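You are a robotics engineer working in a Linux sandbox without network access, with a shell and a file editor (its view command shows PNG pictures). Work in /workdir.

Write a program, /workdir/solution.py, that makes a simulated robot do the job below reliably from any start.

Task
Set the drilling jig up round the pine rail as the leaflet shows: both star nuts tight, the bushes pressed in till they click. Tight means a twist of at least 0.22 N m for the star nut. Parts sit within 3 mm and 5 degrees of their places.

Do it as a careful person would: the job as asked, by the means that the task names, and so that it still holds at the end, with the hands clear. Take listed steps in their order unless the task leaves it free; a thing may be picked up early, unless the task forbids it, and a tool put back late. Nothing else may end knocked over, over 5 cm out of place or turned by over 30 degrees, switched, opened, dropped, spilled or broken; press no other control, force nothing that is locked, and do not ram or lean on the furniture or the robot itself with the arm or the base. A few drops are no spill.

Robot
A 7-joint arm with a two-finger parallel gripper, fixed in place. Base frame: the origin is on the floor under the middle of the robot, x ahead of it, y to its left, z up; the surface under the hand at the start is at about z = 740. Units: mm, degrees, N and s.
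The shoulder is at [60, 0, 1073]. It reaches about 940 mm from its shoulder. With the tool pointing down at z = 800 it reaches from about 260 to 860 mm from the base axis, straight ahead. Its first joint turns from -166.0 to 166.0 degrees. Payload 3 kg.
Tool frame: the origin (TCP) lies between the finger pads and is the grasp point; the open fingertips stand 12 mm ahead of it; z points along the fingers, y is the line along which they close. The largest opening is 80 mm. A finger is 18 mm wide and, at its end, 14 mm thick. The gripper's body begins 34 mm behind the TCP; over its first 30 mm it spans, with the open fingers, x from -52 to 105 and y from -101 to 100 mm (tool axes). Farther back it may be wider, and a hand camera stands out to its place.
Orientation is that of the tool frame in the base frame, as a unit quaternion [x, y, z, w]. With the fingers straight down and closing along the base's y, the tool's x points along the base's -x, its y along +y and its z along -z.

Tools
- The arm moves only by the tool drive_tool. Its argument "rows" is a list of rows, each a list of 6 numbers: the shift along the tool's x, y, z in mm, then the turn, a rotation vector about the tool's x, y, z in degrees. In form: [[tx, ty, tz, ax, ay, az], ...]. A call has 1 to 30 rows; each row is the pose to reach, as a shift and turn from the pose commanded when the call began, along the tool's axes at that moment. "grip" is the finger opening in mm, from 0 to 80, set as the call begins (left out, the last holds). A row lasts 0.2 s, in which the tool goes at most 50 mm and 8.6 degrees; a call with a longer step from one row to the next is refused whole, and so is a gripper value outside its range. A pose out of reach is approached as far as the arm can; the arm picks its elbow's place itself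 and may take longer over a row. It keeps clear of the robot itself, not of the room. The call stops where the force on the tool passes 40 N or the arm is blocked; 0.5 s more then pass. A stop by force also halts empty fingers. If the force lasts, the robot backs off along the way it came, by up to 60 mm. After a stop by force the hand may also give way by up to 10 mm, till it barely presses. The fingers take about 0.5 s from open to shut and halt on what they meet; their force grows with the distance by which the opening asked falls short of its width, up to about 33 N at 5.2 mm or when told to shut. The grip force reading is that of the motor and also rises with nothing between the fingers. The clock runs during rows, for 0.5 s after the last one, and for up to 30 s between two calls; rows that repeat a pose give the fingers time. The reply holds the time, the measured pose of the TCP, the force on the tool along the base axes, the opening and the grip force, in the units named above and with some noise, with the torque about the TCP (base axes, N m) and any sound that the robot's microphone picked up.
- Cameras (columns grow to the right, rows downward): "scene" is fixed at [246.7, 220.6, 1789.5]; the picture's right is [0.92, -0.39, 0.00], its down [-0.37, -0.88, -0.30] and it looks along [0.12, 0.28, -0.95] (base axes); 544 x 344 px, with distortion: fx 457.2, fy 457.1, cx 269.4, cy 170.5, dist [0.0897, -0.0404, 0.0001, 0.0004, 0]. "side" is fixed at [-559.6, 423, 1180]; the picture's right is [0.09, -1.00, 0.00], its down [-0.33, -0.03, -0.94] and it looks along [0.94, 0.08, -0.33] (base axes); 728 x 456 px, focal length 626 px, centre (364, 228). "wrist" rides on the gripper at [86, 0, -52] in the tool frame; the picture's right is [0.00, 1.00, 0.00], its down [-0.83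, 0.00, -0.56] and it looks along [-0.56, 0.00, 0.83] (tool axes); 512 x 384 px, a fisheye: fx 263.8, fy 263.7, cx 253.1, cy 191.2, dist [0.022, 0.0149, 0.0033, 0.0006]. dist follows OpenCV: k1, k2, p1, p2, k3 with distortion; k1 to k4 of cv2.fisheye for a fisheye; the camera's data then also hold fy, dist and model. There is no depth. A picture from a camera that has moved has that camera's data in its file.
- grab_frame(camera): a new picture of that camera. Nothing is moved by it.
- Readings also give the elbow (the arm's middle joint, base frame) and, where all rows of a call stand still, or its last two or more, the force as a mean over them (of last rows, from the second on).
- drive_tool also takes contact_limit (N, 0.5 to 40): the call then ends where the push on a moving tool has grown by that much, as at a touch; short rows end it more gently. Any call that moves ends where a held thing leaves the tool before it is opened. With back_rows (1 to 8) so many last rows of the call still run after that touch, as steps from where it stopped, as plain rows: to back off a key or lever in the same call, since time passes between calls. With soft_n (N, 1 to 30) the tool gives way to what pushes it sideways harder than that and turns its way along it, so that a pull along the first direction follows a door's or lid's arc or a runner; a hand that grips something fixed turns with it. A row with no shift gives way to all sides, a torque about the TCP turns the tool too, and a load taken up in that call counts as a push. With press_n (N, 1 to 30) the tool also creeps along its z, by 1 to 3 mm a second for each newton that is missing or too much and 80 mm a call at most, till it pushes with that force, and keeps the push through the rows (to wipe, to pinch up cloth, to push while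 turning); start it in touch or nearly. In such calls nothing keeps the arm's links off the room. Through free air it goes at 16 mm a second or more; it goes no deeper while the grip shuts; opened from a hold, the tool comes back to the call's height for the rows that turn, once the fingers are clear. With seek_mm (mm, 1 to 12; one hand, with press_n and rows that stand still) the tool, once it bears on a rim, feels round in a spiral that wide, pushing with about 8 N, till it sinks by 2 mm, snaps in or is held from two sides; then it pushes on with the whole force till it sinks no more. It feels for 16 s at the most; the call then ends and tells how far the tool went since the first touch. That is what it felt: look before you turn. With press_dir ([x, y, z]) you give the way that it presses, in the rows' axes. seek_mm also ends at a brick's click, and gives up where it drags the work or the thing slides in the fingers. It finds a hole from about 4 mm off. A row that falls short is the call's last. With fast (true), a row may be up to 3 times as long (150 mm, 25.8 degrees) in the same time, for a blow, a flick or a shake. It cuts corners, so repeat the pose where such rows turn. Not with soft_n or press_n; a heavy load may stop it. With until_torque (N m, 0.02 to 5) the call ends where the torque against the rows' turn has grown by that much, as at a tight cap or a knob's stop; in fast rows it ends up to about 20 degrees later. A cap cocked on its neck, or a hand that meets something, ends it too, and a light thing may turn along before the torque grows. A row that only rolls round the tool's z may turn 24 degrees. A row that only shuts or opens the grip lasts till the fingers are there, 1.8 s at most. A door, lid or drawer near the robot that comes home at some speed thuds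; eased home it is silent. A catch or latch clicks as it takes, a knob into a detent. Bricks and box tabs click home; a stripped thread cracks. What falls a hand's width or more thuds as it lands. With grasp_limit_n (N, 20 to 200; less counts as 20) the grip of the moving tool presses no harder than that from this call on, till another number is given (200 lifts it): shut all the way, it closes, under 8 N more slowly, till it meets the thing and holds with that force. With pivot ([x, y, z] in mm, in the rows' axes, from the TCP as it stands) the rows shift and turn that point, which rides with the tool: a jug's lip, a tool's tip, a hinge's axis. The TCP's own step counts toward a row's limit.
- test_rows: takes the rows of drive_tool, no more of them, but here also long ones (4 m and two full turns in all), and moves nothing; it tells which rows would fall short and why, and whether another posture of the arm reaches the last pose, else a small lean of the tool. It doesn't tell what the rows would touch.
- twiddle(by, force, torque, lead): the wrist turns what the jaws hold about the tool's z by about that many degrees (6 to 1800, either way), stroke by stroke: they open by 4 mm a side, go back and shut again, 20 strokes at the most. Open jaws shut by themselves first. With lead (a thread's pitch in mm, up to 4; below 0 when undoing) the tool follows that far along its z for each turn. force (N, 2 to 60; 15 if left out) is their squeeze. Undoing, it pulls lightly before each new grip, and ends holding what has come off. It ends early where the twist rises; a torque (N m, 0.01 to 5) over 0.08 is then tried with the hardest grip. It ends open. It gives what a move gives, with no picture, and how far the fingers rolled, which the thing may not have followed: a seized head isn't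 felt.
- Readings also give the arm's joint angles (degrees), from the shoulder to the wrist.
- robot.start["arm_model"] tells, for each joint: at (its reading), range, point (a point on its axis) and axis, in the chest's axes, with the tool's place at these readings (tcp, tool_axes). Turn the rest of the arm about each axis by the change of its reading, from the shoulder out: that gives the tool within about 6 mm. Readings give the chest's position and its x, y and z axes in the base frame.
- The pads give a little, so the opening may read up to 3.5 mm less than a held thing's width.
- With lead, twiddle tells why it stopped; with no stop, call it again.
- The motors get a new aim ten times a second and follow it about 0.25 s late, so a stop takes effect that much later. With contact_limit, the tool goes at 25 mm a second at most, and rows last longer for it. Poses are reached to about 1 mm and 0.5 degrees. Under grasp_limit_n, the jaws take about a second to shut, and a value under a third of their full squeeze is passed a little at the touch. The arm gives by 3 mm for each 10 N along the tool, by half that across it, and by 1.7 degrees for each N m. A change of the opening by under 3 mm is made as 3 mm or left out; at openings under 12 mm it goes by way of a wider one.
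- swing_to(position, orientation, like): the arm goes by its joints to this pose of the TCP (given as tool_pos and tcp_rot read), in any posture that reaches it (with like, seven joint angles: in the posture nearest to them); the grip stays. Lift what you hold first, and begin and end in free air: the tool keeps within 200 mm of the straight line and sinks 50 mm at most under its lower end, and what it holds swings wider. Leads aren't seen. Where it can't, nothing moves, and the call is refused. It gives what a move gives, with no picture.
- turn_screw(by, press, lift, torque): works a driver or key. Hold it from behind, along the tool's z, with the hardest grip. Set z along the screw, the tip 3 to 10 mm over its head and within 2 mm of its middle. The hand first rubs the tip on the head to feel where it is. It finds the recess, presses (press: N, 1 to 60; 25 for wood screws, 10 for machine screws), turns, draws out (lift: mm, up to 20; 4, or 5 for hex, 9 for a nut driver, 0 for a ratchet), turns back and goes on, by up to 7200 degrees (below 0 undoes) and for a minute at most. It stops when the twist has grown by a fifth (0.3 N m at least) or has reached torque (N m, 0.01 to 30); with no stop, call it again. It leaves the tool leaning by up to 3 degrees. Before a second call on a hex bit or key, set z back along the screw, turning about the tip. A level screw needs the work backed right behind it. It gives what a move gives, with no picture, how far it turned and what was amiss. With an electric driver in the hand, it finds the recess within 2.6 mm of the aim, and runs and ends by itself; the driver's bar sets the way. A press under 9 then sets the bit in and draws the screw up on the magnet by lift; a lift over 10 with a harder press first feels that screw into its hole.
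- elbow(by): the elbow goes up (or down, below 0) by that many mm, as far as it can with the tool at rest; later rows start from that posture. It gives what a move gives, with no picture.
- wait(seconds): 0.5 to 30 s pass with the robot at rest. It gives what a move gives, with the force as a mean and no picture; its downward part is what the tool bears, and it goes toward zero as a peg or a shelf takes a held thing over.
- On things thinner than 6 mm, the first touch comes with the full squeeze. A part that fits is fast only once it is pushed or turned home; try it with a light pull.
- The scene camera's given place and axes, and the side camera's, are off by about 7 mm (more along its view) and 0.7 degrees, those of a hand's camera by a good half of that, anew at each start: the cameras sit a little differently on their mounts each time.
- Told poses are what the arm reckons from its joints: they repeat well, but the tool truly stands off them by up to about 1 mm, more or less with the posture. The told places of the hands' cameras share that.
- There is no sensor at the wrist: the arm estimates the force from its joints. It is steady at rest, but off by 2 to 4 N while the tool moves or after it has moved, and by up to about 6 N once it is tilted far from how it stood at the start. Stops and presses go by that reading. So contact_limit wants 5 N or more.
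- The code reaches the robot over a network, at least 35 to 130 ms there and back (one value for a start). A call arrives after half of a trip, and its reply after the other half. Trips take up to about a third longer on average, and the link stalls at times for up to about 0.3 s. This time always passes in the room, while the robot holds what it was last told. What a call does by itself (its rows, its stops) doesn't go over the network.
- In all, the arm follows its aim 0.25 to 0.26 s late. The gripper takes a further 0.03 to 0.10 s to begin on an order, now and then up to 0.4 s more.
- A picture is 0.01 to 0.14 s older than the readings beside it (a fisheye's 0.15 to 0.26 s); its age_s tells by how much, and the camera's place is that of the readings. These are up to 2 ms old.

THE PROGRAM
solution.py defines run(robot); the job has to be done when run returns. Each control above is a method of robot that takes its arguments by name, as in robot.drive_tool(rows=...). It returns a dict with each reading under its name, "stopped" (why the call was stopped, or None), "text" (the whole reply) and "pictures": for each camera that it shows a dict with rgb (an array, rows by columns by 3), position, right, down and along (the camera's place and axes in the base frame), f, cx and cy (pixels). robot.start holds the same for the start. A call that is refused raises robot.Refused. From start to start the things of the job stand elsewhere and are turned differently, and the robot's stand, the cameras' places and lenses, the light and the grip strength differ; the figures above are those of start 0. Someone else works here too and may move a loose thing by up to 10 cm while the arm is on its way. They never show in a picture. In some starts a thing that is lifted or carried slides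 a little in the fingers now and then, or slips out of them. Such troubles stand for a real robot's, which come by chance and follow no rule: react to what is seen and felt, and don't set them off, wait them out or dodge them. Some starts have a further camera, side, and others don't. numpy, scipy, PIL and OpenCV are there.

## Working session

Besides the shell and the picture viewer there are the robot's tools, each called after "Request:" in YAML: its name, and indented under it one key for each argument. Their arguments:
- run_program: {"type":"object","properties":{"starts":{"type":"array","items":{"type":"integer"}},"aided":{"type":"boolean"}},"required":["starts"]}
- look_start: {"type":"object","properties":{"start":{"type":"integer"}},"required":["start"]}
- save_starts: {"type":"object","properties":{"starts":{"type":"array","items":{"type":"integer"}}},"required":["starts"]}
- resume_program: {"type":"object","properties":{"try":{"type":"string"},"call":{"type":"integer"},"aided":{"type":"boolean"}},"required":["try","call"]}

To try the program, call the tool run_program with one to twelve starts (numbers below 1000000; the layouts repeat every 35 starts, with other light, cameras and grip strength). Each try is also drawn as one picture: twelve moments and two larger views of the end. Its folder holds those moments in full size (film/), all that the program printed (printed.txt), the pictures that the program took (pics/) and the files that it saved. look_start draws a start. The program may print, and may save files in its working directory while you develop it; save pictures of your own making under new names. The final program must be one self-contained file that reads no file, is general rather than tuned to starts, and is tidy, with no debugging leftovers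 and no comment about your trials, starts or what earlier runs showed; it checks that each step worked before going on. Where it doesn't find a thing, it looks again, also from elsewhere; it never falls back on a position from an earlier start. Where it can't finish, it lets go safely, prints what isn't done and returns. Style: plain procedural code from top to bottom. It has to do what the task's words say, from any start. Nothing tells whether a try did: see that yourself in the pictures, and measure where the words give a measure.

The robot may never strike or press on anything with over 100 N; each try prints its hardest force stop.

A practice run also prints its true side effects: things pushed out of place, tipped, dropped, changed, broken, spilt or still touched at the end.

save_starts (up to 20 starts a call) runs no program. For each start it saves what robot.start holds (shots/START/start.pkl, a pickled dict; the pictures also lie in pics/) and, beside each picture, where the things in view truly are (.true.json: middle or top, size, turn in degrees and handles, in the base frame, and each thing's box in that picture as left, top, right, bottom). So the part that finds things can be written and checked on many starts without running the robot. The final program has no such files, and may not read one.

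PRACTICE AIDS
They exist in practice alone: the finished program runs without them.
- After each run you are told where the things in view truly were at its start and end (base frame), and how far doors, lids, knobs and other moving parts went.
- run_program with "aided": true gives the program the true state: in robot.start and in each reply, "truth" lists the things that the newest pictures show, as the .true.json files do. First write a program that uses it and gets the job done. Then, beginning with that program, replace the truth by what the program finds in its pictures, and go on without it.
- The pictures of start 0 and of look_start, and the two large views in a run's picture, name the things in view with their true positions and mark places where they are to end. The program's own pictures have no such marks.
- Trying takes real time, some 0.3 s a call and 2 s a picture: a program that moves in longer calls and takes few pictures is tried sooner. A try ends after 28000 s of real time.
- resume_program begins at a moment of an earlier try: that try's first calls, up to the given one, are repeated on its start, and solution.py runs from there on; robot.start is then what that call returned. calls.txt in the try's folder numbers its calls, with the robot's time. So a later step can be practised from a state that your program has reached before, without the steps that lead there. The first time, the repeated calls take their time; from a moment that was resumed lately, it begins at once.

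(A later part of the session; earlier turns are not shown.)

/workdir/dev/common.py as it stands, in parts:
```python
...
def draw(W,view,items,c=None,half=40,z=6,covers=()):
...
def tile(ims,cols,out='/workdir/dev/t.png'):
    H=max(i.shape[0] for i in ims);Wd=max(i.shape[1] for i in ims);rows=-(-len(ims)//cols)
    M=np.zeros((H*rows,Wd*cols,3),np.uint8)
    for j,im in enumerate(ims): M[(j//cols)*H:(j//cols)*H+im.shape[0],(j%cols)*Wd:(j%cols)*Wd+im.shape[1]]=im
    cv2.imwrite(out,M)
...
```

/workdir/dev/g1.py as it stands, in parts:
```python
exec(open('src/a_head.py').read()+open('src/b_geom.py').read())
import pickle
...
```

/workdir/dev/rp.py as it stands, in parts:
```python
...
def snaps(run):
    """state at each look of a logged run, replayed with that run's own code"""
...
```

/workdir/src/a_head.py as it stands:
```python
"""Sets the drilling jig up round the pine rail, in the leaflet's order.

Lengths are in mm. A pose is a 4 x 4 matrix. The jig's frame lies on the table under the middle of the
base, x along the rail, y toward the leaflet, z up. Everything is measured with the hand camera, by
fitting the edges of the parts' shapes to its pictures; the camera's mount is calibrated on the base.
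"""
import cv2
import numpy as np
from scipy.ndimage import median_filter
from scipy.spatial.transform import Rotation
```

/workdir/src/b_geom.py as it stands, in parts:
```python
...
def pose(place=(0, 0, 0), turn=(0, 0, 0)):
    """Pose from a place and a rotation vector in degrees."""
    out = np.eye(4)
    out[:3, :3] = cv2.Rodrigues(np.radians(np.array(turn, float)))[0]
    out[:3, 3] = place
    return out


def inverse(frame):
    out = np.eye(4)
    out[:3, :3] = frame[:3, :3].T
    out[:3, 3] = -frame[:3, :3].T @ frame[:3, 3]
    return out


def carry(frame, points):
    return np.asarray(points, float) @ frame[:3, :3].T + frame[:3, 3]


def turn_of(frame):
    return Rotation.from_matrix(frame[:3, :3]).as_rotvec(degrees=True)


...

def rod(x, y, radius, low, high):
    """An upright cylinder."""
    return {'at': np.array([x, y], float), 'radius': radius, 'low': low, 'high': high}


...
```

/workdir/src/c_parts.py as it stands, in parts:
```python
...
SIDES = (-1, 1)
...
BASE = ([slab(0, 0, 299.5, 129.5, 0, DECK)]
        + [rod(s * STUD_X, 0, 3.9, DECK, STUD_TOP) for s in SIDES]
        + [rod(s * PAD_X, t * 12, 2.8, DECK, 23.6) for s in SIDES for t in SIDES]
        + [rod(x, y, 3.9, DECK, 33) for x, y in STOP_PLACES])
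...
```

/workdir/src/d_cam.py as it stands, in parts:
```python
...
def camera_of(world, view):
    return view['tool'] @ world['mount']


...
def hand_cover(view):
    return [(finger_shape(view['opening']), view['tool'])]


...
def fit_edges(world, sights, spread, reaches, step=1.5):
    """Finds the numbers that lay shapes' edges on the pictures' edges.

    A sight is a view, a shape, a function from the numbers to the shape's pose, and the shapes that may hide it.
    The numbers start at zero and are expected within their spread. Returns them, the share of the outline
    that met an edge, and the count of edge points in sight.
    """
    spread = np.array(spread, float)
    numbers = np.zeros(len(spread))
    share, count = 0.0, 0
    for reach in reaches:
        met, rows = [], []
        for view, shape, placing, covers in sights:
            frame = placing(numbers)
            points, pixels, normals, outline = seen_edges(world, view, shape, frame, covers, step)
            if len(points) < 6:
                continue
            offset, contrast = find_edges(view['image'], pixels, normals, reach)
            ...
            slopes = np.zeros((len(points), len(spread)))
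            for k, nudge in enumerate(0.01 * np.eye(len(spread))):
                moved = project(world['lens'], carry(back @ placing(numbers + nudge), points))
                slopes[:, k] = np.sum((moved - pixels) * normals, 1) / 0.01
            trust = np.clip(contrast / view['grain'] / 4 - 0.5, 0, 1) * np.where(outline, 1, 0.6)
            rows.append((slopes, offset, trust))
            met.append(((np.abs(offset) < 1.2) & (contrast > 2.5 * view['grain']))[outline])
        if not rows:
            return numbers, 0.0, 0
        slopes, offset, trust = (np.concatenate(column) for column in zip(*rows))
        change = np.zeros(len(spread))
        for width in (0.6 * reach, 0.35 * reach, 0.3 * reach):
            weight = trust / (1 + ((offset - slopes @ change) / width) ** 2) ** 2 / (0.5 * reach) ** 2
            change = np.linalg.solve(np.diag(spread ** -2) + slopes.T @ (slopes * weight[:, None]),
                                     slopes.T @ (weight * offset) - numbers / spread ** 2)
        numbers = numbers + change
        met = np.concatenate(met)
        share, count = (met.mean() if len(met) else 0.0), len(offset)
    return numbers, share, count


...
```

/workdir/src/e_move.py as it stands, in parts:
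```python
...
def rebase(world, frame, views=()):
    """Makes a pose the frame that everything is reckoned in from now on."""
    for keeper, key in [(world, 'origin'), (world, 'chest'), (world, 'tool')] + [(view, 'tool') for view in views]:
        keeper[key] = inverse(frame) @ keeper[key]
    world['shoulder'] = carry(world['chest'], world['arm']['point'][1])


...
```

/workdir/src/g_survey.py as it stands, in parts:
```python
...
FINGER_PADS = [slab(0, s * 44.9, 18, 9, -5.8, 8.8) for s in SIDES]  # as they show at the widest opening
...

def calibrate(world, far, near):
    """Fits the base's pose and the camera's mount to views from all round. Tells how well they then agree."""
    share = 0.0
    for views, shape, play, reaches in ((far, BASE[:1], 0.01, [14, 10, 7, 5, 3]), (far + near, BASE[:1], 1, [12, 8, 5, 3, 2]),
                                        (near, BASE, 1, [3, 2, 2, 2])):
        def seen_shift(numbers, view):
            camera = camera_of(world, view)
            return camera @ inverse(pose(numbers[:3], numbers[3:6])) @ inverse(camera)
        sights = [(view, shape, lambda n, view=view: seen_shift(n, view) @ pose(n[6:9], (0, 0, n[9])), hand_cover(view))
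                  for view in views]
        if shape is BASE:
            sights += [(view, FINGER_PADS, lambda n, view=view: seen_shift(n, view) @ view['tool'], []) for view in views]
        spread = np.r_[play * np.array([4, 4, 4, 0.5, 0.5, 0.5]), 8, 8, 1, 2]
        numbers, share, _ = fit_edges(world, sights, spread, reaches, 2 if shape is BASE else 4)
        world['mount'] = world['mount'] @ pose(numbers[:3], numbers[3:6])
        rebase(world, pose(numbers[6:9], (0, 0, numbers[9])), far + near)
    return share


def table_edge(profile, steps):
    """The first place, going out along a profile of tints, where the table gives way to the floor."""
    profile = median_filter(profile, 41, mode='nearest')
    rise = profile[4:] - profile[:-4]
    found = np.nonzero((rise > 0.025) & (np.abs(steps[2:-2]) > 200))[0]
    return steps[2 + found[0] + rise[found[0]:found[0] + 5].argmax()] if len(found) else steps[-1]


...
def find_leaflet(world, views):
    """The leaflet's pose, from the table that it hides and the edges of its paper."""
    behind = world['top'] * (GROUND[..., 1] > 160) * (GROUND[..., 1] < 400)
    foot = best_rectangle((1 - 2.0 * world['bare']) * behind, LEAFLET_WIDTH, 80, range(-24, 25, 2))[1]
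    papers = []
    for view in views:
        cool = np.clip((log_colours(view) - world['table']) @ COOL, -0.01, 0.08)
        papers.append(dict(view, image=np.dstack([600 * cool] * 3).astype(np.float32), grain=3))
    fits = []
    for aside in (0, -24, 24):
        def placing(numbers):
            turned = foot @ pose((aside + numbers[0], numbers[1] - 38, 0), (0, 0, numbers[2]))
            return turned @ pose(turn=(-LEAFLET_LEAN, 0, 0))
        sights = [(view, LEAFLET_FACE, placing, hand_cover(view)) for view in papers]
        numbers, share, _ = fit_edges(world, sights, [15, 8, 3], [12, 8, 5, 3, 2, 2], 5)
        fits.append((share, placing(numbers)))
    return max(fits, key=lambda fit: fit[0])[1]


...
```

```bash
cd /workdir && cat src/i_work.py dev/tail.py
```

```text
# ---------------------------------------------------------------- handling the parts

# What is fitted, in the leaflet's order: the part, its seat and the heading of the hand there.
STEPS = ([('pad', (s * PAD_X, 0, DECK), 90) for s in SIDES] + [('stop', (x, y, DECK), 90) for x, y in STOP_PLACES]
         + [('sleeve', (s * STUD_X, 0, DECK), 90) for s in SIDES] + [('rail', (0, 0, 28), 180), ('plate', (0, 0, 48), 180)]
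         + [('nut', (s * STUD_X, 0, 58), 90) for s in SIDES] + [('bush', (s * BUSH_X, 0, 49), 90 - s * 90) for s in SIDES])
PROUD = {'nut': 7.5, 'bush': 1.5}  # how far these stand over their seats before they are screwed down or pressed in
LOWEST_BY_STUD = STUD_TOP - 34 + 1.2  # the least height of the tool with its body over a stud
TRIES = [(0, 0)] + [(reach * np.cos(angle), reach * np.sin(angle))
                    for reach in (1.1, 2.1) for angle in np.radians([45, 225, 135, 315, 90, 270, 0, 180])]


def holding(world):
    """Whether the part is still between the fingers."""
    held = world['held']
    if held and not (abs(world['opening'] - held['width']) < 4.5 and 'left' not in (world['reading']['stopped'] or '')):
        print('The', held['kind'], 'has slipped out of the fingers.')
        world['lost'], world['held'] = here(world)[:2], None
        note(world, world['robot'].wait(seconds=2))
        rise_clear(world)
    return world['held'] is not None


def rise_clear(world, rise=HOVER):
    glide(world, [raised(here(world), rise)], pace=15)


def let_go(world, spare=10):
    """Opens the fingers and takes the hand up. The part is then counted as loose where it was left."""
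    held, world['held'] = world['held'], None
    thing = {'kind': held['kind'], 'pose': world['tool'] @ held['pose'], 'score': 0.7, 'shown': 1, 'distance': 300}
    stand(world, 3, grip=min(80, world['opening'] + spare))
    rise_clear(world)
    world['loose'].append(thing)
    world['lost'] = here(world)[:2]
    return thing


def measure_hold(world, wide):
    """Fits the held part's pose in the fingers to a new picture. Tells whether the part was made out."""
    held = world['held']
    kind, view = held['kind'], look(world)
    centre = carry(held['pose'], (0, 0, SIZE[kind][2] / 2)) * (0, 1, 1)
    askew = abs(held['roll']) * (kind not in ROUND)
    fits = []
    for spread, slide, pitch in [(0.12, 0, 0), (1, 0, 0)] + [(1, z, a) for z, a in ((4, 0), (-4, 0), (0, 10), (0, -10))] * wide:
        def placing(numbers):
            shift, turn = numbers[:3] + (0, 0, slide), numbers[3:] + (0, pitch, 0)
            return pose(centre + shift, turn) @ pose(-centre) @ held['pose']
        sight = (view, PARTS[kind]['shape'], lambda numbers: view['tool'] @ placing(numbers), hand_cover(view))
        numbers, share, _ = fit_edges(world, [sight], [3, 0.3, 3 * spread, 0.3 + askew, 6 * spread, 0.3],
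                                      [8, 5, 3, 2, 2], 1.0)
        fits.append((share + 0.06 * (spread < 1), placing(numbers)))
    share, held['pose'] = max(fits, key=lambda fit: fit[0])
    return share > 0.45


def pick_up(world, thing):
    """Looks at a part from just over it, grips it and lifts it. Returns the grasp, or None."""
    kind, looked = thing['kind'], False
    for _ in range(5):
        grasp = plan_grasp(world, thing)
        if grasp is None:
            return None
        stance, hover = grasp['stance'], raised(grasp['stance'], HOVER)
        if looked and gap(world, hand_pose(hover)) < 16:
            break
        travel(world, hover, grasp['opening'])
        near = [other for other in take_in(world, look(world))
                if other['kind'] == kind and np.linalg.norm(place_of(other) - place_of(thing)) < 130]
        if not near:
            forget(world, thing)
            world['lost'] = place_of(thing)[:2]
            return None
        thing, looked = min(near, key=lambda other: np.linalg.norm(place_of(other) - place_of(thing))), True
    else:
        return None
    glide(world, [raised(stance, 40)], pace=15, grip=grasp['opening'])
    forget(world, thing)
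    world['lost'] = place_of(thing)[:2]
    if not glide(world, [stance], pace=5, contact_limit=8) and here(world)[2] > stance[2] + 2:
        rise_clear(world)
        return None
    stand(world, 4, grip=0)
    held = inverse(world['tool']) @ grasp['pose']
    if abs(held[2, 2]) > 0.7 and kind in ROUND:
        held = held @ pose(turn=(0, 0, bearing(inverse(held)[:3, :3] @ (-1, 0, 0))))
    elif grasp['direct'] and held[0, 0] > 0:
        held = held @ pose(turn=(0, 0, 180))
    held[1, 3] -= middle(kind, held)[1]
    world['held'] = {'kind': kind, 'pose': held, 'width': world['opening'], 'roll': stance[5]}
    if abs(world['opening'] - grasp['width']) > 5 or not measure_hold(world, False):
        forget(world, let_go(world, grasp['opening'] - world['opening'] + 8))
        return None
    rise_clear(world, 30)
    return grasp if holding(world) else None


def put_down(world, lean):
    """Puts the held part on bare table, turning it toward upright."""
    kind = world['held']['kind']
    stance = plan_rest(world, rest_lean(kind, world['held']['pose'], lean)[0])
    if stance is None:
        stance = plan_rest(world, lean)
    if stance is None:
        stance = raised(here(world), -lowest(kind, world['tool'] @ world['held']['pose']))
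    travel(world, raised(stance, 35))
    if holding(world):
        glide(world, [raised(stance, -0.5)], pace=4, contact_limit=6)
    if holding(world):
        let_go(world, 16)


def seat_stance(world, seat, aside=(0, 0)):
    """The stance that brings the held part on to its seat."""
    kind, place, heading = seat
    frame = pose(np.add(place, (*aside, PROUD.get(kind, 0))), (0, 0, heading))
    return stance_of(frame @ inverse(world['held']['pose']))


def insert(world, seat):
    """Takes the held part over its seat and lowers it on to it, feeling for the way in. Tells whether it went in."""
    kind = seat[0]
    above = PARTS[kind]['rise'] + 5
    travel(world, raised(seat_stance(world, seat), above + 5))
    if not holding(world) or not measure_hold(world, True):
        return False
    for aside in TRIES if kind == 'pad' else TRIES[:3]:
        stance = seat_stance(world, seat, np.mean(world['felt'][-3:] or [(0, 0)], axis=0) + aside)
        if abs(stance[4]) > 12 or abs(stance[2] - seat[1][2] - PROUD.get(kind, 0) - PARTS[kind]['hold']) > 5:
            return False
        glide(world, [raised(stance, above)], pace=6)
        end = raised(stance, max(-1.0, LOWEST_BY_STUD - stance[2]) if kind == 'pad' else -1.0)
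        glide(world, [end], pace=3, contact_limit=6)
        if holding(world) and kind != 'pad' and here(world)[2] > stance[2] + 1.5:
            stand(world, press_n=10, seek_mm=2.5, press_dir=[float(value) for value in -world['tool'][2, :3]])
        if not holding(world):
            return False
        if here(world)[2] < max(end[2] + 1.2, stance[2] + (2.2 if kind in PROUD else 1.6)):
            if kind != 'rail':
                world['felt'].append(np.clip((here(world) - seat_stance(world, seat))[:2], -2, 2))
            return True
        glide(world, [np.r_[here(world)[:2], stance[2] + above, stance[3:]]], pace=6)
        if not holding(world) or not measure_hold(world, True):
            return False
    return False


def tighten(world, seat):
    """Spins a nut down its stud, then turns it on till the twist is well over what the leaflet asks."""
    robot, level = world['robot'], seat[1][2] + PARTS['nut']['hold']
    for _ in range(7):
        if not note(world, robot.twiddle(by=1800, torque=0.3, lead=1.25))['stopped']:
            tidy_elbow(world)
            continue
        heading = min(here(world)[3] + np.arange(0, 360, 60), key=lambda heading: abs(wrap(heading - seat[2] - 30)))
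        glide(world, [np.r_[seat[1][:2], level, heading, 0, 0]], grip=56)
        width = stand(world, 4, grip=0)['gripper_width']
        twists, forced = [], False
        while width > 30 and len(twists) < 50 and not forced and not (len(twists) > 11 and np.mean(twists[-8:]) > 0.4):
            reply = note(world, robot.drive_tool(rows=[[0, 0, 0, 0, 0, 1.0]] * 2))
            twists.append(reply['torque'][2])
            forced = len(twists) > 8 and reply['gripper_width'] > width + 0.7
        stand(world, 3, grip=56)
        if width < 30 or (len(twists) < 50 and np.mean(twists[-8:]) > 0.25):
            return width > 30
    return False


def press_home(world, seat):
    """Presses a bush in with the shut fingertips till it clicks."""
    top = np.r_[np.add(seat[1], (0, 0, SIZE['bush'][2] + 12)), seat[2], 0, 0]
    for _ in range(3):
        if 'snap' in world['heard'] or 'click' in world['heard']:
            return True
        glide(world, [raised(top, 20)], pace=15, grip=0)
        glide(world, [raised(top, -3)], pace=3, contact_limit=6)
        pressed = 0.0
        while pressed < 24 and not ('snap' in world['heard'] or 'click' in world['heard']):
            step = 2.0 if world['reading']['ft_force'][2] < 16 else 1.0
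            pressed += step
            if note(world, world['robot'].drive_tool(rows=[[0, 0, step, 0, 0, 0]] * 2))['stopped']:
                break
        glide(world, [raised(top, 40)], pace=10)
    return 'snap' in world['heard'] or 'click' in world['heard']


def seated(world, seat, proud=0.0):
    """Looks at a seat. Returns the pose of the part that is on it or near it, if any, and whether it is home."""
    kind, place, heading = seat
    frame = pose(np.add(place, (0, 0, proud)), (0, 0, heading))
    travel(world, np.r_[np.add(place, (0, 0, PARTS[kind]['hold'] + HOVER)), heading, 0, 0], 70)
    view, known = look(world), solids(dict(world, loose=[]))
    fits = []
    for rise, yaw in [(rise, yaw) for rise in (0, 4, 8) for yaw in ((0, 20, 40) if kind == 'nut' else (0,))]:
        def placing(numbers):
            return nudged(kind, frame, numbers[:3] + (0, 0, rise), numbers[3:] + (0, 0, yaw))
        numbers, share, _ = fit_edges(world, [(view, PARTS[kind]['shape'], placing, covers_of(view, known))],
                                      [0.6, 0.6, 3, 1, 1, 10 if kind == 'nut' else 2], [5, 3, 2, 2])
        fits.append((share + 0.05 * (rise == 0), placing(numbers)))
    share, found = max(fits, key=lambda fit: fit[0])
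    colour = colour_share(world, view, kind, found, known)
    if share < 0.5 or (colour is not None and colour < 0.35):
        return None, False
    miss = middle(kind, found) - middle(kind, frame)
    return found, np.linalg.norm(miss[:2]) < 2.4 and abs(miss[2]) < 2 and found[2, 2] > np.cos(np.radians(4))


def search(world, kind):
    """Looks for a part: round the place where it was last, then over the whole table."""
    place = world.pop('lost', None)
    if place is not None:
        for heading in (90, 170, 10):
            for lean in (-15, 0, 15):
                ahead = pose(turn=(0, 0, heading))[:2, 0]
                stance = camera_stance(world, np.r_[place - (110 + 4 * lean) * ahead, 230], heading, lean)
                if reachable(world, stance, relief(solids(world))):
                    travel(world, stance, 80)
                    take_in(world, look(world))
                    break
            if len(candidates(world, kind)) >= missing(world, kind):
                return
    for view in survey(world):
        take_in(world, view)


def choose(world, things):
    """Of these loose parts, the one that is easiest to take, or None where none can be taken."""
    plans = [(plan_grasp(world, thing), thing) for thing in things]
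    costs = [(plan['cost'] + 0.05 * np.linalg.norm(place_of(thing) - here(world)[:3]), thing)
             for plan, thing in plans if plan]
    return min(costs, key=lambda item: item[0])[1] if costs else None


def make_room(world, things):
    """Moves aside a loose part that keeps the fingers from one of these. Tells whether there was one."""
    for thing in things:
        near = [other for other in world['loose'] if other is not thing
                and np.linalg.norm(place_of(other) - place_of(thing)) < 130 + SIZE[other['kind']][0] / 2]
        rests = [[part for part in world['loose'] if part is not other] for other in near]
        other = choose(world, [other for other, rest in zip(near, rests) if plan_grasp(dict(world, loose=rest), thing)])
        if other is not None:
            grasp = pick_up(world, other)
            if grasp is not None:
                put_down(world, grasp['stance'][4])
            return True
    return False


def fit_part(world, seat):
    """Does one step of the leaflet for one seat, trying again after mishaps. Tells whether it is done."""
    kind, in_vain = seat[0], 0
    for _ in range(12):
        if len(candidates(world, kind)) < missing(world, kind):
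            search(world, kind)
        things = candidates(world, kind)[:missing(world, kind)]
        thing = choose(world, things)
        if thing is None and make_room(world, things):
            continue
        if thing is None:
            in_vain += 1
            if in_vain > 2:
                return False
            world['loose'] = [other for other in world['loose'] if other['kind'] != kind]
            continue
        grasp = pick_up(world, thing)
        if grasp is None:
            continue
        world['heard'] = ''
        if not (grasp['direct'] and insert(world, seat)):
            if world['held']:
                put_down(world, grasp['stance'][4])
            continue
        done = kind != 'nut' or tighten(world, seat)
        forget(world, let_go(world))
        if kind == 'bush':
            done = seated(world, seat, PROUD[kind])[1] and press_home(world, seat)
        found, home = seated(world, seat)
        if done and home:
            world['fitted'].append({'kind': kind, 'pose': found})
            world.pop('lost', None)
            return True
        if found is not None:
            world['loose'].append({'kind': kind, 'pose': found, 'score': 0.9, 'shown': 1, 'distance': 150})
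    return False


def run(robot):
    world = begin(robot)
    left = list(STEPS)
    try:
        if take_stock(world):
            while left and fit_part(world, left[0]):
                left.pop(0)
        else:
            print('The jig was not found.')
        if world['held']:
            put_down(world, here(world)[4])
        glide(world, [raised(here(world), max(0, 220 - here(world)[2]))], grip=80)
    except robot.Refused as refusal:
        print('The robot refused a move:', refusal)
    print('Not done: ' + ', '.join(seat[0] for seat in left) + '.' if left else 'The jig is set up.')


# ================= development tail
import pickle, time as _time, traceback as _tb
_run = run
def _show(t): return f"{t['kind']}{place_of(t).round(1).tolist()} up{t['pose'][2,2]:.2f} yaw{bearing(t['pose'][:3,0]):.0f} s{t.get('score',0):.2f}"
_LOG = []
_OUT = []
def _say(*a):
    _OUT.append(' '.join(str(x) for x in a))
def _wrap(name, after):
    f = globals()[name]
    def g(world, *a, **k):
        pre = dict(held=world['held'] and dict(world['held']))
        r = f(world, *a, **k)
        s = after(world, a, r, pre)
        if s is not None: _say(f"[{len(_LOG)} {world['reading']['time']:.0f}s] {name}:", s)
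        return r
    globals()[name] = g
def _r(x, n=1): return np.round(np.array(x, float), n).tolist()
def _hold(w, a, r, pre):
    h0, h1 = pre['held']['pose'], w['held']['pose']; k = w['held']['kind']
    return f"{r} d{_r(middle(k,h1)-middle(k,h0))} turn{_r(turn_of(h1@inverse(h0)))} open {w['opening']}"
_wrap('calibrate', lambda w, a, r, p: f"share {r:.2f} mount {_r(w['mount'][:3,3])} z0 {inverse(w['origin'])[2,3]:.1f}")
_wrap('find_leaflet', lambda w, a, r, p: f"{_r(r[:2,3],0)} {bearing(r[:3,0]):.0f}")
_wrap('take_stock', lambda w, a, r, p: f"{r} " + '; '.join(_show(t) for t in w['loose']))
_wrap('measure_hold', _hold)
_wrap('pick_up', lambda w, a, r, p: _show(a[0]) + (' FAILED' if r is None else f" -> {_r(r['stance'])} direct={r['direct']} m{r['margin']} cost {r['cost']:.0f}"))
_wrap('put_down', lambda w, a, r, p: f"{_r(here(w))}")
_wrap('insert', lambda w, a, r, p: f"{r} " + (f"off {_r(here(w)-seat_stance(w,a[0]))}" if w['held'] else 'LOST'))
_wrap('tighten', lambda w, a, r, p: f"{r} {_r(here(w))}")
_wrap('make_room', lambda w, a, r, p: f"{r}")
_wrap('press_home', lambda w, a, r, p: f"{r}")
_wrap('search', lambda w, a, r, p: '; '.join(_show(t) for t in w['loose'] if t['kind'] == a[0]))
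_wrap('seated', lambda w, a, r, p: f"{a[0][0]} {r[1]} " + ('NONE' if r[0] is None else f"{_r(r[0][:3,3]-a[0][1])} tilt {np.degrees(np.arccos(min(1,r[0][2,2]))):.1f}"))
_wrap('travel', lambda w, a, r, p: None if r else f"SHORT of {_r(a[0])} at {_r(here(w))}")
class _Robot:
    def __init__(s, robot): s.r = robot; s.start = robot.start; s.Refused = robot.Refused
    def __getattr__(s, name):
        def call(**k):
            r = getattr(s.r, name)(**k)
            _LOG.append((name, k, r))
            st = r.get('stopped')
            if (st and 'as much as was asked' not in st and 'twist at' not in st) or r.get('heard'): _say(f"[{len(_LOG)}]   {name} {(st or '')[:90]} {r.get('heard') or ''}")
            return r
        return call
def run(robot):
    t0 = _time.process_time()
    try: _run(_Robot(robot))
    except Exception: _say(_tb.format_exc()); print('CRASH')
    finally:
        if type(robot).__name__ != 'Replay':
            pickle.dump((robot.start, _LOG), open('replay.pkl', 'wb'))
            open('trace.txt', 'w').write('\n'.join(_OUT) + f'\ncpu {_time.process_time()-t0:.0f}\n')
```

```bash
cd /workdir && cat dev/q8.py dev/exp.sh dev/rp.py dev/sum.py dev/sim.py dev/common.py dev/p5.py; ls dev runs
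```

```text
exec(open('/workdir/dev/rp.py').read())
np.set_printoptions(suppress=True,linewidth=200)
for run in sorted(glob.glob('runs/021*'))+['runs/019_start4','runs/019_start0','runs/019_start24']:
    S,log=snaps(run);W0=S[1]['w'];Wf=next(s for s in S if 'take_stock' not in s['fn'])['w']
    V=[s['view'] for s in S if s['fn'][0]=='look_from' and 'take_stock' in s['fn']]
    W=dict(W0);still=dict(V[0],image=np.median([v['image'] for v in V],axis=0).astype(np.float32),tool=np.eye(4))
    fits=[];t0=time.time()
    for st in np.stack(np.meshgrid(*[(-5,0,5)]*3),-1).reshape(-1,3):
        n,sh,c=fit_edges(W,[(still,FINGER_PADS,lambda n:pose(-(n+st)),[])],[4,4,4],[8,5,3,2,2],1.5)
        fits.append((round(sh,2),*(W['mount'][:3,3]+n+st).round(1)))
    fits.sort(reverse=True)
    print(run[5:],Wf['mount'][:3,3].round(1),np.array(fits[0]),'next',next((np.array(f) for f in fits if np.abs(np.subtract(f,fits[0])[1:]).max()>1),None),sum(np.abs(np.subtract(f,fits[0])[1:]).max()<1 for f in fits),round(time.time()-t0,1))
#!/bin/sh
# usage: exp.sh TRY CALL FILE : builds a solution.py that resumes from the snapshot at that call and runs FILE's experiment(world)
cd /workdir
cat src/*.py > solution.py
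cat >> solution.py <<X

def run(robot):
    import pickle
    s=[s for s in pickle.load(open('/workdir/runs/$1/snaps.pkl','rb')) if s['i']==$2][0]
    start,log=pickle.load(open('/workdir/runs/$1/replay.pkl','rb'))
    world=begin(type('R',(),{'start':start})());world.update(s['w']);world['robot']=robot;robot.start=start
    note(world,robot.wait(seconds=0.5))
    globals()['SEAT']=s['seat']
    experiment(world)
X
cat $3 dev/tail.py >> solution.py
exec(open('/workdir/dev/common.py').read())
import copy,os,inspect
class Done(BaseException): pass
class Replay:
    class Refused(Exception): pass
    def __init__(s,start,log): s.start=start;s.log=log;s.i=0
    def __getattr__(s,name):
        def call(**k):
            if s.i>=len(s.log): raise Done()
            n,kk,r=s.log[s.i];s.i+=1
            assert n==name,(s.i,n,name)
            return r
        return call
def snaps(run):
    """state at each look of a logged run, replayed with that run's own code"""
    run=glob.glob(f'/workdir/runs/{run}*')[0] if not os.path.isdir(run) else run
    start,log=pickle.load(open(run+'/replay.pkl','rb'))
    if not os.path.exists(run+'/snaps.pkl'):
        G={'print':lambda *a:None};exec(open(run+'/solution.py').read(),G);R=Replay(start,log);S=[];look0=G['look']
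        def look(world):
            v=look0(world)
            st=inspect.stack(0);fn=[f.function for f in st[1:9] if f.function!='g']
            seat=next((f.frame.f_locals['seat'] for f in st if 'seat' in f.frame.f_locals),None)
            w={k:(x if k in('bare','top','ours','arm','lens','fixed') else copy.deepcopy(x)) for k,x in world.items() if k not in('robot','rays','reading')}
            S.append(dict(i=R.i,fn=fn,seat=seat,w=w));return v
        G['look']=look
        try: G['run'](R)
        except Done: pass
        pickle.dump(S,open(run+'/snaps.pkl','wb'))
    S=pickle.load(open(run+'/snaps.pkl','rb'));rays=None
    for s in S:
        w=s['w'];r=log[s['i']-1][2];p=r['pictures']['wrist']
        if rays is None: rays=pixel_rays(w['lens'],p['rgb'].shape)
        w['rays']=rays;w['reading']=next(l[2] for l in log[s['i']-1::-1]+[(0,0,start)] if 'tool_pos' in l[2]);w['robot']=Fake(start)
        s['view']=make_view(w,p,w['opening'])
    return S,log
import sys,glob,re
for d in sorted(glob.glob(f'/workdir/runs/{sys.argv[1]}*')):
    try: L=open(d+'/trace.txt').read().split('\n')
    except FileNotFoundError: print(d,'no trace');continue
    print('==',d.split('/')[-1],L[0][:70],L[1].split(':')[-1],L[-2])
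    for i,l in enumerate(L[2:],2):
        m=re.search(r'd\[(.*?)\] turn\[(.*?)\]',l)
        bad=any(w in l for w in ('FAILED','False','SHORT','search','left the','LOST','Error','line ','crack','thud','blocked','make_room','inject','passed')) and 'direct=False' not in l
        if m: bad=bad or max(abs(x) for x in eval(m[1]))>2.8 or max(abs(x) for x in eval(m[2]))>5
        if bad: print('  ',l[:int(sys.argv[2]) if len(sys.argv)>2 else 150])
exec(open('/workdir/dev/common.py').read())
def truth_world(s,rng=None):
    st=pickle.load(open(f'/workdir/shots/{s}/start.pkl','rb'));W=begin(Fake(st));T=truth(s)
    p=[t for t in T if t['name']=='drill plate'][0]
    J=min((pose((*p['centre'][:2],740),(0,0,p['yaw']+a))@pose((0,-123,0)) for a in (0,180)),key=lambda J:np.linalg.norm(J[:2,3]))
    rebase(W,W['origin']@J);Ji=inverse(J)
    x,y=GROUND[...,0],GROUND[...,1];W['top']=((x<430)&(y>-312)).astype(np.uint8);W['ours']=W['top']
    L=[t for t in T if t['name']=='jig leaflet']
    if L:
        c=carry(Ji,L[0]['centre']);yaw=wrap(L[0]['yaw']-bearing(J[:3,0]),180)
        F=pose((*c[:2],0),(0,0,yaw))@pose((0,-67,0))@pose(turn=(-26.5,0,0))
    else: F=pose((0,230,0))@pose(turn=(-26.5,0,0));print('no leaflet')
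    W['fixed']=[(BASE+TABS,np.eye(4),'grey'),(RACKS,np.eye(4),'table'),(LEAFLET,F,'print')]
    for t in T:
        if t['name'] in KN:
            k=KN[t['name']];c=carry(Ji,t['centre']);yaw=t['yaw']-bearing(J[:3,0])+90*(k=='pad')
            if rng is not None: c[:2]+=rng.normal(0,.8,2);yaw+=rng.normal(0,1)
            W['loose'].append(dict(kind=k,pose=resting(k,90*(t['tilt']>45),yaw,(c[0],c[1],14*(k=='plate'))),score=1,shown=1,distance=200))
    W['bare']=(W['top']&(relief(solids(W))[::CELL,::CELL]==0)&(x>-500)).astype(np.uint8)
    return W
if __name__=='__main__':
  for s in map(int,sys.argv[1:]) if len(sys.argv)>1 else range(35):
    W=truth_world(s,np.random.default_rng(s));out=[]
    if len(W['loose'])!=13: out.append(f"only {len(W['loose'])}")
    for seat in STEPS:
        k=seat[0];P=[(plan_grasp(W,t),t) for t in candidates(W,k)]
        if not P: continue
        g,t=min(P,key=lambda p:p[0]['cost'] if p[0] else 1e9)
        if not g: out.append(f"NONE:{k}{place_of(t)[:2].round().tolist()}")
        elif g['cost']>20 and (g['margin']<7 or g['direct'] or g['cost']>145): out.append(f"{k}:{'d' if g['direct'] else 'i'}{g['margin']}/{g['cost']:.0f}/l{g['stance'][4]:.0f}r{g['stance'][5]:.0f}")
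        forget(W,t);W['fitted'].append(dict(kind=k,pose=pose(seat[1],(0,0,seat[2]))))
    print(s,W['fixed'][2][1][:2,3].round(),*out,flush=True)
import glob,pickle,sys,time,json
exec(''.join(open(f).read() for f in sorted(glob.glob('/workdir/src/*.py'))))
KN={'rest pad':'pad','round locating stop':'stop','pine rail blank':'rail','spacer sleeve':'sleeve','drill plate':'plate','drill bush':'bush','star nut':'nut'}
class Fake:
    def __init__(s,st): s.start=st
def load(run):
    st,J,log=pickle.load(open(run+'/log.pkl','rb'));W=begin(Fake(st))
    V=[dict(make_view(W,p,r['gripper_width']),tag=t,reading=r) for t,p,r in log]
    return W,W['origin']@J,V
def truth(s):
    th={}
    for c in ('scene','wrist','side'):
        try:
            for t in json.load(open(f'/workdir/shots/{s%35}/pics/000_{c}.true.json'))['things']: th[(t['name'],tuple(t['centre']))]=t
        except FileNotFoundError: pass
    return list(th.values())
def draw(W,view,items,c=None,half=40,z=6,covers=()):
    u=project(W['lens'],carry(inverse(camera_of(W,view)),c)).astype(int) if c is not None else np.array([256,192])
    hw,hh=(half,half) if c is not None else (256,192)
    im=cv2.getRectSubPix(view['image'],(2*hw+1,2*hh+1),(float(u[0]),float(u[1])))
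    g=np.percentile(view['image'],98)
    im=cv2.resize((255*(np.clip(im[:,:,::-1]/g/1.1,0,1))**.75).astype(np.uint8),None,fx=z,fy=z,interpolation=cv2.INTER_CUBIC)
    for sh,F in items:
        X,px,n,o=seen_edges(W,view,sh,F,hand_cover(view) if covers==() else covers,1.5)
        for q,oo in zip(px,o): cv2.circle(im,tuple(((q-u+[hw+.5,hh+.5])*z).astype(int)),1 if z>3 else 0,(0,0,255) if oo else (0,255,0),-1)
    return im
def tile(ims,cols,out='/workdir/dev/t.png'):
    H=max(i.shape[0] for i in ims);Wd=max(i.shape[1] for i in ims);rows=-(-len(ims)//cols)
    M=np.zeros((H*rows,Wd*cols,3),np.uint8)
    for j,im in enumerate(ims): M[(j//cols)*H:(j//cols)*H+im.shape[0],(j%cols)*Wd:(j%cols)*Wd+im.shape[1]]=im
    cv2.imwrite(out,M)
def show(t): return f"{t['kind']}{middle(t['kind'],t['pose']).round(1).tolist()} up{t['pose'][2,2]:.2f} yaw{bearing(t['pose'][:3,0]):.0f} s{t.get('score',0):.2f} v{t.get('shown',0):.2f} d{t.get('distance',0):.0f}"
COL={'red':(0,0,255),'yellow':(0,220,255),'blue':(200,80,0),'black':(90,0,90),'wood':(40,110,190),'grey':(255,255,0),'table':(90,90,90)}
def maskpic(W,v):
    M=colour_masks(W,v);im=np.zeros(v['image'].shape,np.uint8)
    for k in COL: im[M[k]>0]=COL[k]
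    return im
def load8(s):
    run=f'runs/008_start{s}';W,J,V=load(run)
    W['mount'],J0=pickle.load(open(run+'/cal.pkl','rb'));J=W['origin']@J0;rebase(W,J,V)
    W['table'],fx=pickle.load(open(run+'/tab.pkl','rb'));F=fx[2][1]@pose(turn=(-26.5,0,0))
    W['fixed']=fx[:2]+[(LEAFLET,F,'print')]
    return W,J0,V
exec(open('dev/common.py').read())
for s in (0,4,16,24,26,32):
    W,J,V=load(f'runs/008_start{s}');J0=inverse(W['origin'])@J
    rebase(W,J@pose((6,-8,0),(0,0,2)),V);t0=time.time()
    sh=calibrate(W,V[1:7],V[7:]);M,J1=pickle.load(open(f'runs/008_start{s}/cal.pkl','rb'))
    print(s,round(sh,2),(W['origin']@J1)[:3,3].round(1),turn_of(W['origin']@J1).round(2),(inverse(M)@W['mount'])[:3,3].round(1),turn_of(inverse(M)@W['mount']).round(2))
    chart_table(W,V[1:7]);F=find_leaflet(W,V[1:7]);print('  ',F[:2,3].round(),round(bearing(F[:3,0])),'top',GROUND[W['top']>0].min(0),GROUND[W['top']>0].max(0),round(time.time()-t0,1))
    W['fixed'] = [(BASE + TABS, np.eye(4), 'grey'), (RACKS, np.eye(4), 'table'),(LEAFLET, F, 'print')]
    for v in V[1:]: take_in(W,v)
    T=[(KN[t['name']],carry(W['origin'],t['centre']),t) for t in truth(s) if t['name'] in KN]
    out=[]
    for k,c,t in T:
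        m=[x for x in W['loose'] if x['kind']==k and np.linalg.norm(middle(k,x['pose'])-c)<15]
        if not m: print('   MISSING',k,c.round())
        else:
            x=m[0];x['ok']=1;out.append(f"{k}:{np.linalg.norm(middle(k,x['pose'])-c):.1f}/{x['score']:.2f}"+('' if x['pose'][2,2]>.9 else 'LYING'))
    print('  ',*out,round(time.time()-t0,1))
    for x in W['loose']:
        if 'ok' not in x: print('   EXTRA',show(x))
    for x in W['loose']:
        t0=time.time();g=plan_grasp(W,x)
        if not g or not g['direct'] or g['margin']<7: print('   plan',show(x),int(radius(W,place_of(x))),g and (g['stance'].round().tolist(),g['direct'],g['margin'],int(g['cost'])),round(time.time()-t0,1))
dev:
common.py
e1.py
exp.sh
g0.py
g1.py
g2.py
g3.py
g4.py
g5.py
g6.py
lay.png
lay.py
m1.py
m_scene_0.png
m_scene_1.png
m_scene_2.png
m_scene_3.png
m_side_0.png
m_side_1.png
m_side_2.png
m_side_3.png
m_side_4.png
m_side_5.png
m_side_6.png
m_wrist_0.png
m_wrist_1.png
m_wrist_2.png
m_wrist_3.png
m_wrist_4.png
mk6.py
mont.py
p1.py
p2.py
p3.py
p4.py
p5.py
p6.py
p7.py
p8.py
q1.py
q10.py
q11.py
q2.py
q3.py
q4.py
q5.py
q6.py
q7.py
q8.py
q9.py
r0.py
rp.py
sim.py
sum.py
t.png
t2.png
tail.py
tile.py
v1.py
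x1.py
x10.py
x2.py
x3.py
x4.py
x5.py
x6.py
x7.py
x8.py
x9.py
x9a.py
xlib.py

runs:
002_start1
004_start2
005_start2
006_start2
007_start2
008_start0
008_start16
008_start24
008_start26
008_start32
008_start4
009_start26
010_start26
011_start26
012_start26
013_start26
014_start26
015_start26
016_start26
017_start26
018_start26
019_start0
019_start2
019_start24
019_start4
020_start4
021_start1
021_start14
021_start15
021_start2
021_start21
021_start3
021_start5
021_start8
```

View /workdir/start0/pics/000_scene.png

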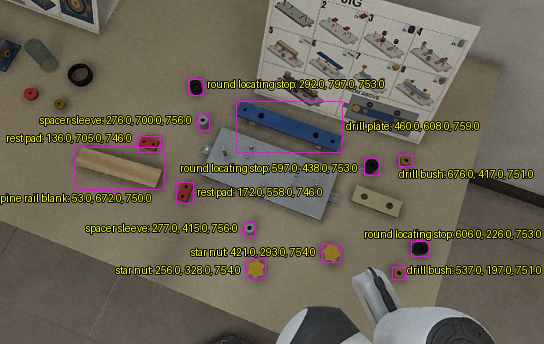

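```bash
cd /workdir && ls runs/021_start3 && cat runs/021_start3/trace.txt | cut -c1-200 | sed -n 1,140p | grep -n -i -A3 -B1 rail | head -120
```

```text
calls.txt
film
film.png
pics
printed.txt
replay.pkl
snaps.pkl
solution.py
trace.txt
2-[27 43s] find_leaflet: [-81.0, 254.0] -3
3:[27 43s] take_stock: True stop[374.5, -59.5, 13.5] up1.00 yaw0 s0.93; stop[335.6, -126.5, 13.5] up1.00 yaw0 s0.93; rail[-281.1, -178.4, 10.0] up1.00 yaw47 s0.88; stop[-292.7, 157.3, 13.5] up1.00 yaw-0
4-[33 60s] measure_hold: True d[-0.8, 0.4, -0.2] turn[-0.0, -0.1, 0.2] open 25.4
5-[34 62s] pick_up: pad[-310.1, 56.5, 6.0] up1.00 yaw145 s1.00 -> [-309.8, 56.3, 17.0, -214.5, 0.0, 0.0] direct=True m7 cost 1
6-[36 66s] measure_hold: True d[0.2, 0.0, -0.2] turn[-0.0, 0.2, 0.1] open 25.4
--
66-[209 349s] measure_hold: True d[0.1, 0.3, 0.7] turn[0.0, 0.7, 0.2] open 44.5
67:[210 351s] pick_up: rail[-281.1, -178.4, 10.0] up1.00 yaw47 s0.88 -> [-261.4, -159.6, 17.0, -132.4, 0.0, 0.0] direct=True m7 cost 14
68-[212 355s] measure_hold: True d[-0.9, 0.0, -1.9] turn[-0.0, -3.1, 0.1] open 44.9
69-[215]   drive_tool stopped in row 2: it sank and bears again, or is held from two sides; the commanded pose i 
70-[217 366s] measure_hold: True d[0.7, -0.2, -6.3] turn[-0.0, -10.1, 0.2] open 44.5
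--
73-[229 389s] measure_hold: True d[-0.4, 0.3, -0.1] turn[0.0, -0.2, 0.1] open 44.9
74:[230 391s] pick_up: rail[289.6, -212.8, 10.2] up1.00 yaw12 s0.70 -> [259.7, -219.3, 17.3, 11.7, 0.0, -0.1] direct=True m7 cost 12
75-[233 399s] measure_hold: True d[-1.3, -0.1, -2.9] turn[-0.0, -4.7, 0.4] open 44.9
76-[238 422s] measure_hold: True d[0.2, -0.1, -4.4] turn[-0.0, -7.3, 0.2] open 44.5
77-[238 422s] insert: False off [3.9, -1.5, 21.1, 0.8, 7.1, 0.5]
--
79-[249 444s] measure_hold: True d[-0.9, 0.2, -0.5] turn[-0.1, -0.7, 0.1] open 44.5
80:[250 446s] pick_up: rail[292.1, -213.0, 10.2] up1.00 yaw12 s0.70 -> [262.3, -219.0, 17.3, 11.5, 0.0, -0.7] direct=True m7 cost 12
81-[253 453s] measure_hold: True d[-0.3, -0.0, 0.5] turn[0.0, 0.5, 0.0] open 44.5
82-[256]   drive_tool stopped in row 2: it sank and bears again, or is held from two sides; the commanded pose i 
83-[258 462s] measure_hold: True d[-0.9, -0.1, -1.5] turn[0.0, -2.8, 0.1] open 44.5
--
89-[279 519s] measure_hold: True d[-0.6, 0.2, 1.1] turn[-0.1, 0.3, 0.2] open 44.5
90:[280 520s] pick_up: rail[292.2, -212.3, 11.7] up1.00 yaw12 s0.70 -> [262.2, -218.4, 18.4, 12.0, 0.0, -0.4] direct=True m7 cost 12
91-[283 528s] measure_hold: True d[1.7, 0.0, 2.6] turn[-0.0, 3.8, 0.0] open 44.5
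92-[288 551s] measure_hold: True d[0.4, -0.1, -3.4] turn[-0.1, -6.6, 0.1] open 44.5
93-[291]   drive_tool stopped in row 2: it sank and bears again, or is held from two sides; the commanded pose i 
--
98-[309 607s] measure_hold: True d[-0.9, 0.6, 1.1] turn[-0.0, 0.8, -0.1] open 44.9
99:[310 609s] pick_up: rail[288.6, -213.2, 10.3] up1.00 yaw11 s0.70 -> [258.9, -219.6, 17.3, 11.5, 0.0, -0.0] direct=True m7 cost 12
100-[313 617s] measure_hold: True d[-0.2, -0.2, -0.9] turn[-0.0, -0.5, 0.2] open 44.9
101-[316]   drive_tool stopped in row 2: it sank and bears again, or is held from two sides; the commanded pose i 
102-[318 628s] measure_hold: True d[-1.0, -0.2, -1.3] turn[-0.0, -2.2, 0.3] open 44.5
--
108-[338 686s] measure_hold: True d[0.2, 0.3, -0.3] turn[-0.0, -0.0, -0.0] open 44.5
109:[339 687s] pick_up: rail[287.2, -224.5, 10.1] up1.00 yaw-172 s0.70 -> [255.0, -229.3, 17.0, 8.1, 0.0, -0.1] direct=True m7 cost 14
110-[342 695s] measure_hold: True d[1.6, -0.0, 0.1] turn[0.0, 0.2, 0.1] open 44.5
111-[344 699s] insert: True off [0.4, 0.8, 0.3, 0.1, -0.0, -0.0]
112:[348 704s] seated: rail True [-0.0, 1.3, 0.1] tilt 0.6
113-[354 712s] measure_hold: True d[-0.1, 0.3, -0.3] turn[-0.0, 0.1, 0.1] open 39.8
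114-[355 714s] pick_up: plate[-0.6, 122.7, 19.0] up1.00 yaw-180 s0.93 -> [-0.7, 123.3, 27.5, -180.0, 0.0, 0.0] direct=True m7 cost 4
115-[357 717s] measure_hold: True d[0.1, 0.0, -0.1] turn[-0.0, -0.0, -0.0] open 39.8
```

```bash
cd /workdir && python3 - <<'E'
import re
p='src/g_survey.py';s=open(p).read()
a=s.index('def calibrate(');b=s.index('def table_edge(')
s=s[:a]+'''def place_camera(world, views):
    """Finds where the camera sits on the hand, from where the open fingers show in all its pictures."""
    image = np.median([view['image'] for view in views], axis=0).astype(np.float32)
    still = dict(views[0], image=image, tool=np.eye(4))
    fits = []
    for start in itertools.product(range(-12, 13, 3), repeat=3):
        sight = (still, FINGER_PADS, lambda numbers: pose(-numbers - start), [])
        numbers, share = fit_edges(world, [sight], [4, 4, 4], [4, 3, 2])
        fits.append((share - 0.004 * np.linalg.norm(numbers + start), numbers + start))
    world['mount'] = pose(best_of(fits)) @ world['mount']


def calibrate(world, far, near):
    """Fits the base's pose and the camera's mount to views from all round. Tells how well they then agree."""
    place_camera(world, far + near)
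    share = 0.0
    for views, shape, play, reaches in ((far, BASE[:1], (0.01, 0.01), [14, 10, 7, 5, 3]),
                                        (far + near, BASE[:1], (0.1, 0.5), [12, 8, 5, 3, 2]),
                                        (near, BASE, (3, 0.5), [3, 2, 2, 2])):
        def seen_shift(numbers, view):
            camera = camera_of(world, view)
            return camera @ inverse(pose(numbers[:3], numbers[3:6])) @ inverse(camera)
        sights = [(view, shape, lambda n, view=view: seen_shift(n, view) @ pose(n[6:9], (0, 0, n[9])), hand_cover(view))
                  for view in views]
        if shape is BASE:
            sights += [(view, FINGER_PADS, lambda n, view=view: seen_shift(n, view) @ view['tool'], [])
                       for view in views]
        spread = np.r_[np.repeat(play, 3), 8, 8, 3, 2]
        numbers, share = fit_edges(world, sights, spread, reaches, 2 if shape is BASE else 4)
        world['mount'] = world['mount'] @ pose(numbers[:3], numbers[3:6])
        rebase(world, pose(numbers[6:9], (0, 0, numbers[9])), far + near)
    return share


'''+s[b:]
s=s.replace("numbers, share, _ = fit_edges","numbers, share = fit_edges").replace("return max(fits, key=lambda fit: fit[0])[1]","return best_of(fits)")
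open(p,'w').write(s)
for p in ('src/f_sight.py','src/i_work.py'):
    s=open(p).read()
    s=s.replace("numbers, share, _ = fit_edges","numbers, share = fit_edges")
    open(p,'w').write(s)
p='src/d_cam.py';s=open(p).read()
s=s.replace("""Returns them, the share of the outline
    that met an edge, and the count of edge points in sight.""","""Returns them, and the share of the outline
    that met an edge.""").replace("share, count = 0.0, 0","share = 0.0").replace("return numbers, 0.0, 0","return numbers, 0.0").replace("share, count = (met.mean() if len(met) else 0.0), len(offset)","share = met.mean() if len(met) else 0.0").replace("return numbers, share, count","return numbers, share")
open(p,'w').write(s)
p='src/a_head.py';s=open(p).read()
s=s.replace("import cv2\n","import itertools\n\nimport cv2\n");open(p,'w').write(s)
p='src/b_geom.py';s=open(p).read()
s=s.replace('''def rod(x''','''def best_of(scored):
    """The item with the highest score, of pairs of a score and an item."""
    return max(scored, key=lambda pair: pair[0], default=(0, None))[1]


def rod(x''');open(p,'w').write(s)
E
cat > dev/q8.py <<'E'
exec(open('/workdir/dev/rp.py').read())
np.set_printoptions(suppress=True,linewidth=200)
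for run in sorted(glob.glob('runs/021*'))+['runs/019_start4','runs/019_start0','runs/019_start24']:
    S,log=snaps(run);W=dict(S[1]['w']);Wf=next(s for s in S if 'take_stock' not in s['fn'])['w']
    V=[s['view'] for s in S if s['fn'][0]=='look_from' and 'take_stock' in s['fn']]
    t0=time.time();W1=dict(W);place_camera(W1,V);t1=time.time()-t0
    sh=calibrate(W,V[:6],V[6:])
    print(run[5:],'old',Wf['mount'][:3,3].round(1),'fingers',W1['mount'][:3,3].round(1),'new',W['mount'][:3,3].round(1),round(sh,2),turn_of(inverse(W['told_mount'])@W['mount']).round(2),'dorigin',(W['origin']@inverse(Wf['origin']))[:3,3].round(1),round(inverse(W['origin'])[2,3],1),round(t1,1))
E
python3 dev/q8.py
```

```text
021_start1 old [ 88.3  -3.  -59. ] fingers [ 88.6  -2.5 -58.9] new [ 88.3  -3.  -59. ] 0.92 [0.16 0.26 0.02] dorigin [-0. -0. -0.] 739.6 2.3
021_start14 old [ 88.5   2.3 -51.1] fingers [ 88.8   1.7 -51. ] new [ 88.5   2.3 -51.1] 0.93 [ 0.16 -0.25  0.06] dorigin [ 0. -0. -0.] 739.8 2.2
021_start15 old [ 91.8  -0.  -54.3] fingers [ 91.5  -0.9 -53.2] new [ 91.5  -2.2 -53.6] 0.9 [ 0.23  0.67 -0.16] dorigin [-0.  -0.1  0.6] 740.4 2.3
021_start2 old [ 90.7   0.8 -54.2] fingers [ 91.1   1.2 -53.5] new [ 90.8   0.9 -54.1] 0.94 [ 0.18 -0.01 -0.1 ] dorigin [-0.  0.  0.] 740.0 2.4
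021_start21 old [ 84.2  -0.  -57.1] fingers [ 84.    0.  -57.5] new [ 84.2  -0.  -57.1] 0.95 [-0.27 -0.1  -0.06] dorigin [-0. -0. -0.] 739.9 2.4
021_start3 old [ 84.3  -0.7 -58.6] fingers [ 85.1  -0.7 -58.9] new [ 84.4  -0.7 -58.6] 0.93 [-0.03  0.2   0.46] dorigin [ 0.  0. -0.] 739.8 2.4
021_start5 old [ 82.7   2.7 -48.4] fingers [ 79.7   2.3 -44.6] new [ 80.2   3.1 -45. ] 0.93 [-0.31  0.06  0.45] dorigin [ 0.2 -0.4  3.3] 741.0 2.5
021_start8 old [ 89.1   2.9 -54.6] fingers [ 89.1   2.6 -55. ] new [ 89.1   2.9 -54.6] 0.94 [-0.12 -0.1   0.08] dorigin [-0. -0. -0.] 740.4 2.4
019_start4 old [ 85.5  -1.7 -58.8] fingers [ 85.4  -2.1 -59.2] new [ 85.5  -1.7 -58.8] 0.93 [-0.21 -0.22  0.01] dorigin [ 0. -0. -0.] 739.8 2.5
019_start0 old [ 84.2   3.8 -53.4] fingers [ 83.9   5.6 -53.3] new [ 84.2   3.9 -53.4] 0.94 [-0.11  0.82 -0.08] dorigin [-0. -0. -0.] 740.1 2.6
019_start24 old [ 89.    1.6 -56. ] fingers [ 88.9   1.1 -55.8] new [ 89.    1.5 -56. ] 0.94 [ 0.06 -0.11  0.14] dorigin [ 0. -0. -0.] 740.7 2.5
```

```bash
cd /workdir && head -1 runs/021_start15/trace.txt; grep -E "insert|seated" runs/021_start15/trace.txt | cut -c1-110 | head -14; grep measure_hold runs/021_start15/trace.txt | cut -c1-100 | head -6
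cat > dev/q9.py <<'E'
exec(open('/workdir/dev/rp.py').read())
np.set_printoptions(suppress=True,linewidth=200)
S,log=snaps('runs/021_start15');W=dict(S[1]['w']);Wf=next(s for s in S if 'take_stock' not in s['fn'])['w']
V=[s['view'] for s in S if s['fn'][0]=='look_from' and 'take_stock' in s['fn']]
calibrate(W,V[:6],V[6:])
print(turn_of(inverse(W['told_mount'])@Wf['mount']).round(2),W['told_mount'][:3,3])
ims=[]
for w in (Wf,W):
    v=dict(V[6]);v['tool']=w['origin']@inverse(W['origin'])@v['tool']
    for s in SIDES: ims.append(draw(w,v,[(FINGER_PADS,v['tool'])],carry(v['tool'],(0,s*44,0)),40,4,[]))
tile(ims,4)
E
python3 dev/q9.py
```

```text
[27 40s] calibrate: share 0.88 mount [91.8, -0.0, -54.3] z0 741.0
[47 77s] insert: True off [-0.6, -0.9, 4.5, 0.2, -0.3, 0.1]
[51 82s] seated: pad True [0.1, -0.7, -0.2] tilt 0.6
[73 120s] insert: True off [-0.6, -0.1, 4.5, -0.1, 0.2, -0.4]
[77 126s] seated: pad True [-0.1, -0.1, 0.5] tilt 0.6
[88 146s] insert: True off [-0.5, -0.4, 0.5, -359.9, 0.2, 0.0]
[92 150s] seated: stop True [-0.2, -0.3, -0.1] tilt 0.9
[103 172s] insert: True off [-0.4, -0.0, 0.5, -360.0, -0.1, 0.0]
[107 177s] seated: stop True [0.1, -0.2, 0.3] tilt 0.9
[146 259s] insert: True off [-0.3, -0.1, 0.9, -0.1, 0.0, -0.0]
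[150 263s] seated: stop True [0.2, -0.3, 0.5] tilt 0.6
[161 285s] insert: True off [-0.4, -0.4, 0.2, -0.1, 0.0, -0.4]
[165 290s] seated: sleeve True [-0.2, 0.0, -1.7] tilt 0.5
[177 312s] insert: True off [-0.4, 1.0, 0.0, -360.0, 0.1, 0.2]
[181 317s] seated: sleeve True [0.1, 0.1, -0.0] tilt 0.3
[33 57s] measure_hold: True d[1.5, 0.5, -0.2] turn[0.0, -0.6, 0.1] open 24.8
[37 66s] measure_hold: True d[0.3, 0.1, -0.2] turn[-0.0, -0.4, 0.1] open 24.8
[41 70s] measure_hold: True d[0.1, -0.0, 0.0] turn[-0.0, 0.1, 0.0] open 24.8
[45 74s] measure_hold: True d[0.1, 0.0, -0.3] turn[0.1, 1.0, -0.0] open 24.8
[57 93s] measure_hold: True d[0.3, 0.6, -0.4] turn[0.0, -0.1, 0.2] open 25.2
[68 111s] measure_hold: True d[-0.1, 0.6, 0.1] turn[-0.1, -0.4, 0.2] open 24.8
[0.2  0.07 0.54] [ 86.6984266    0.87339843 -53.1       ]
```

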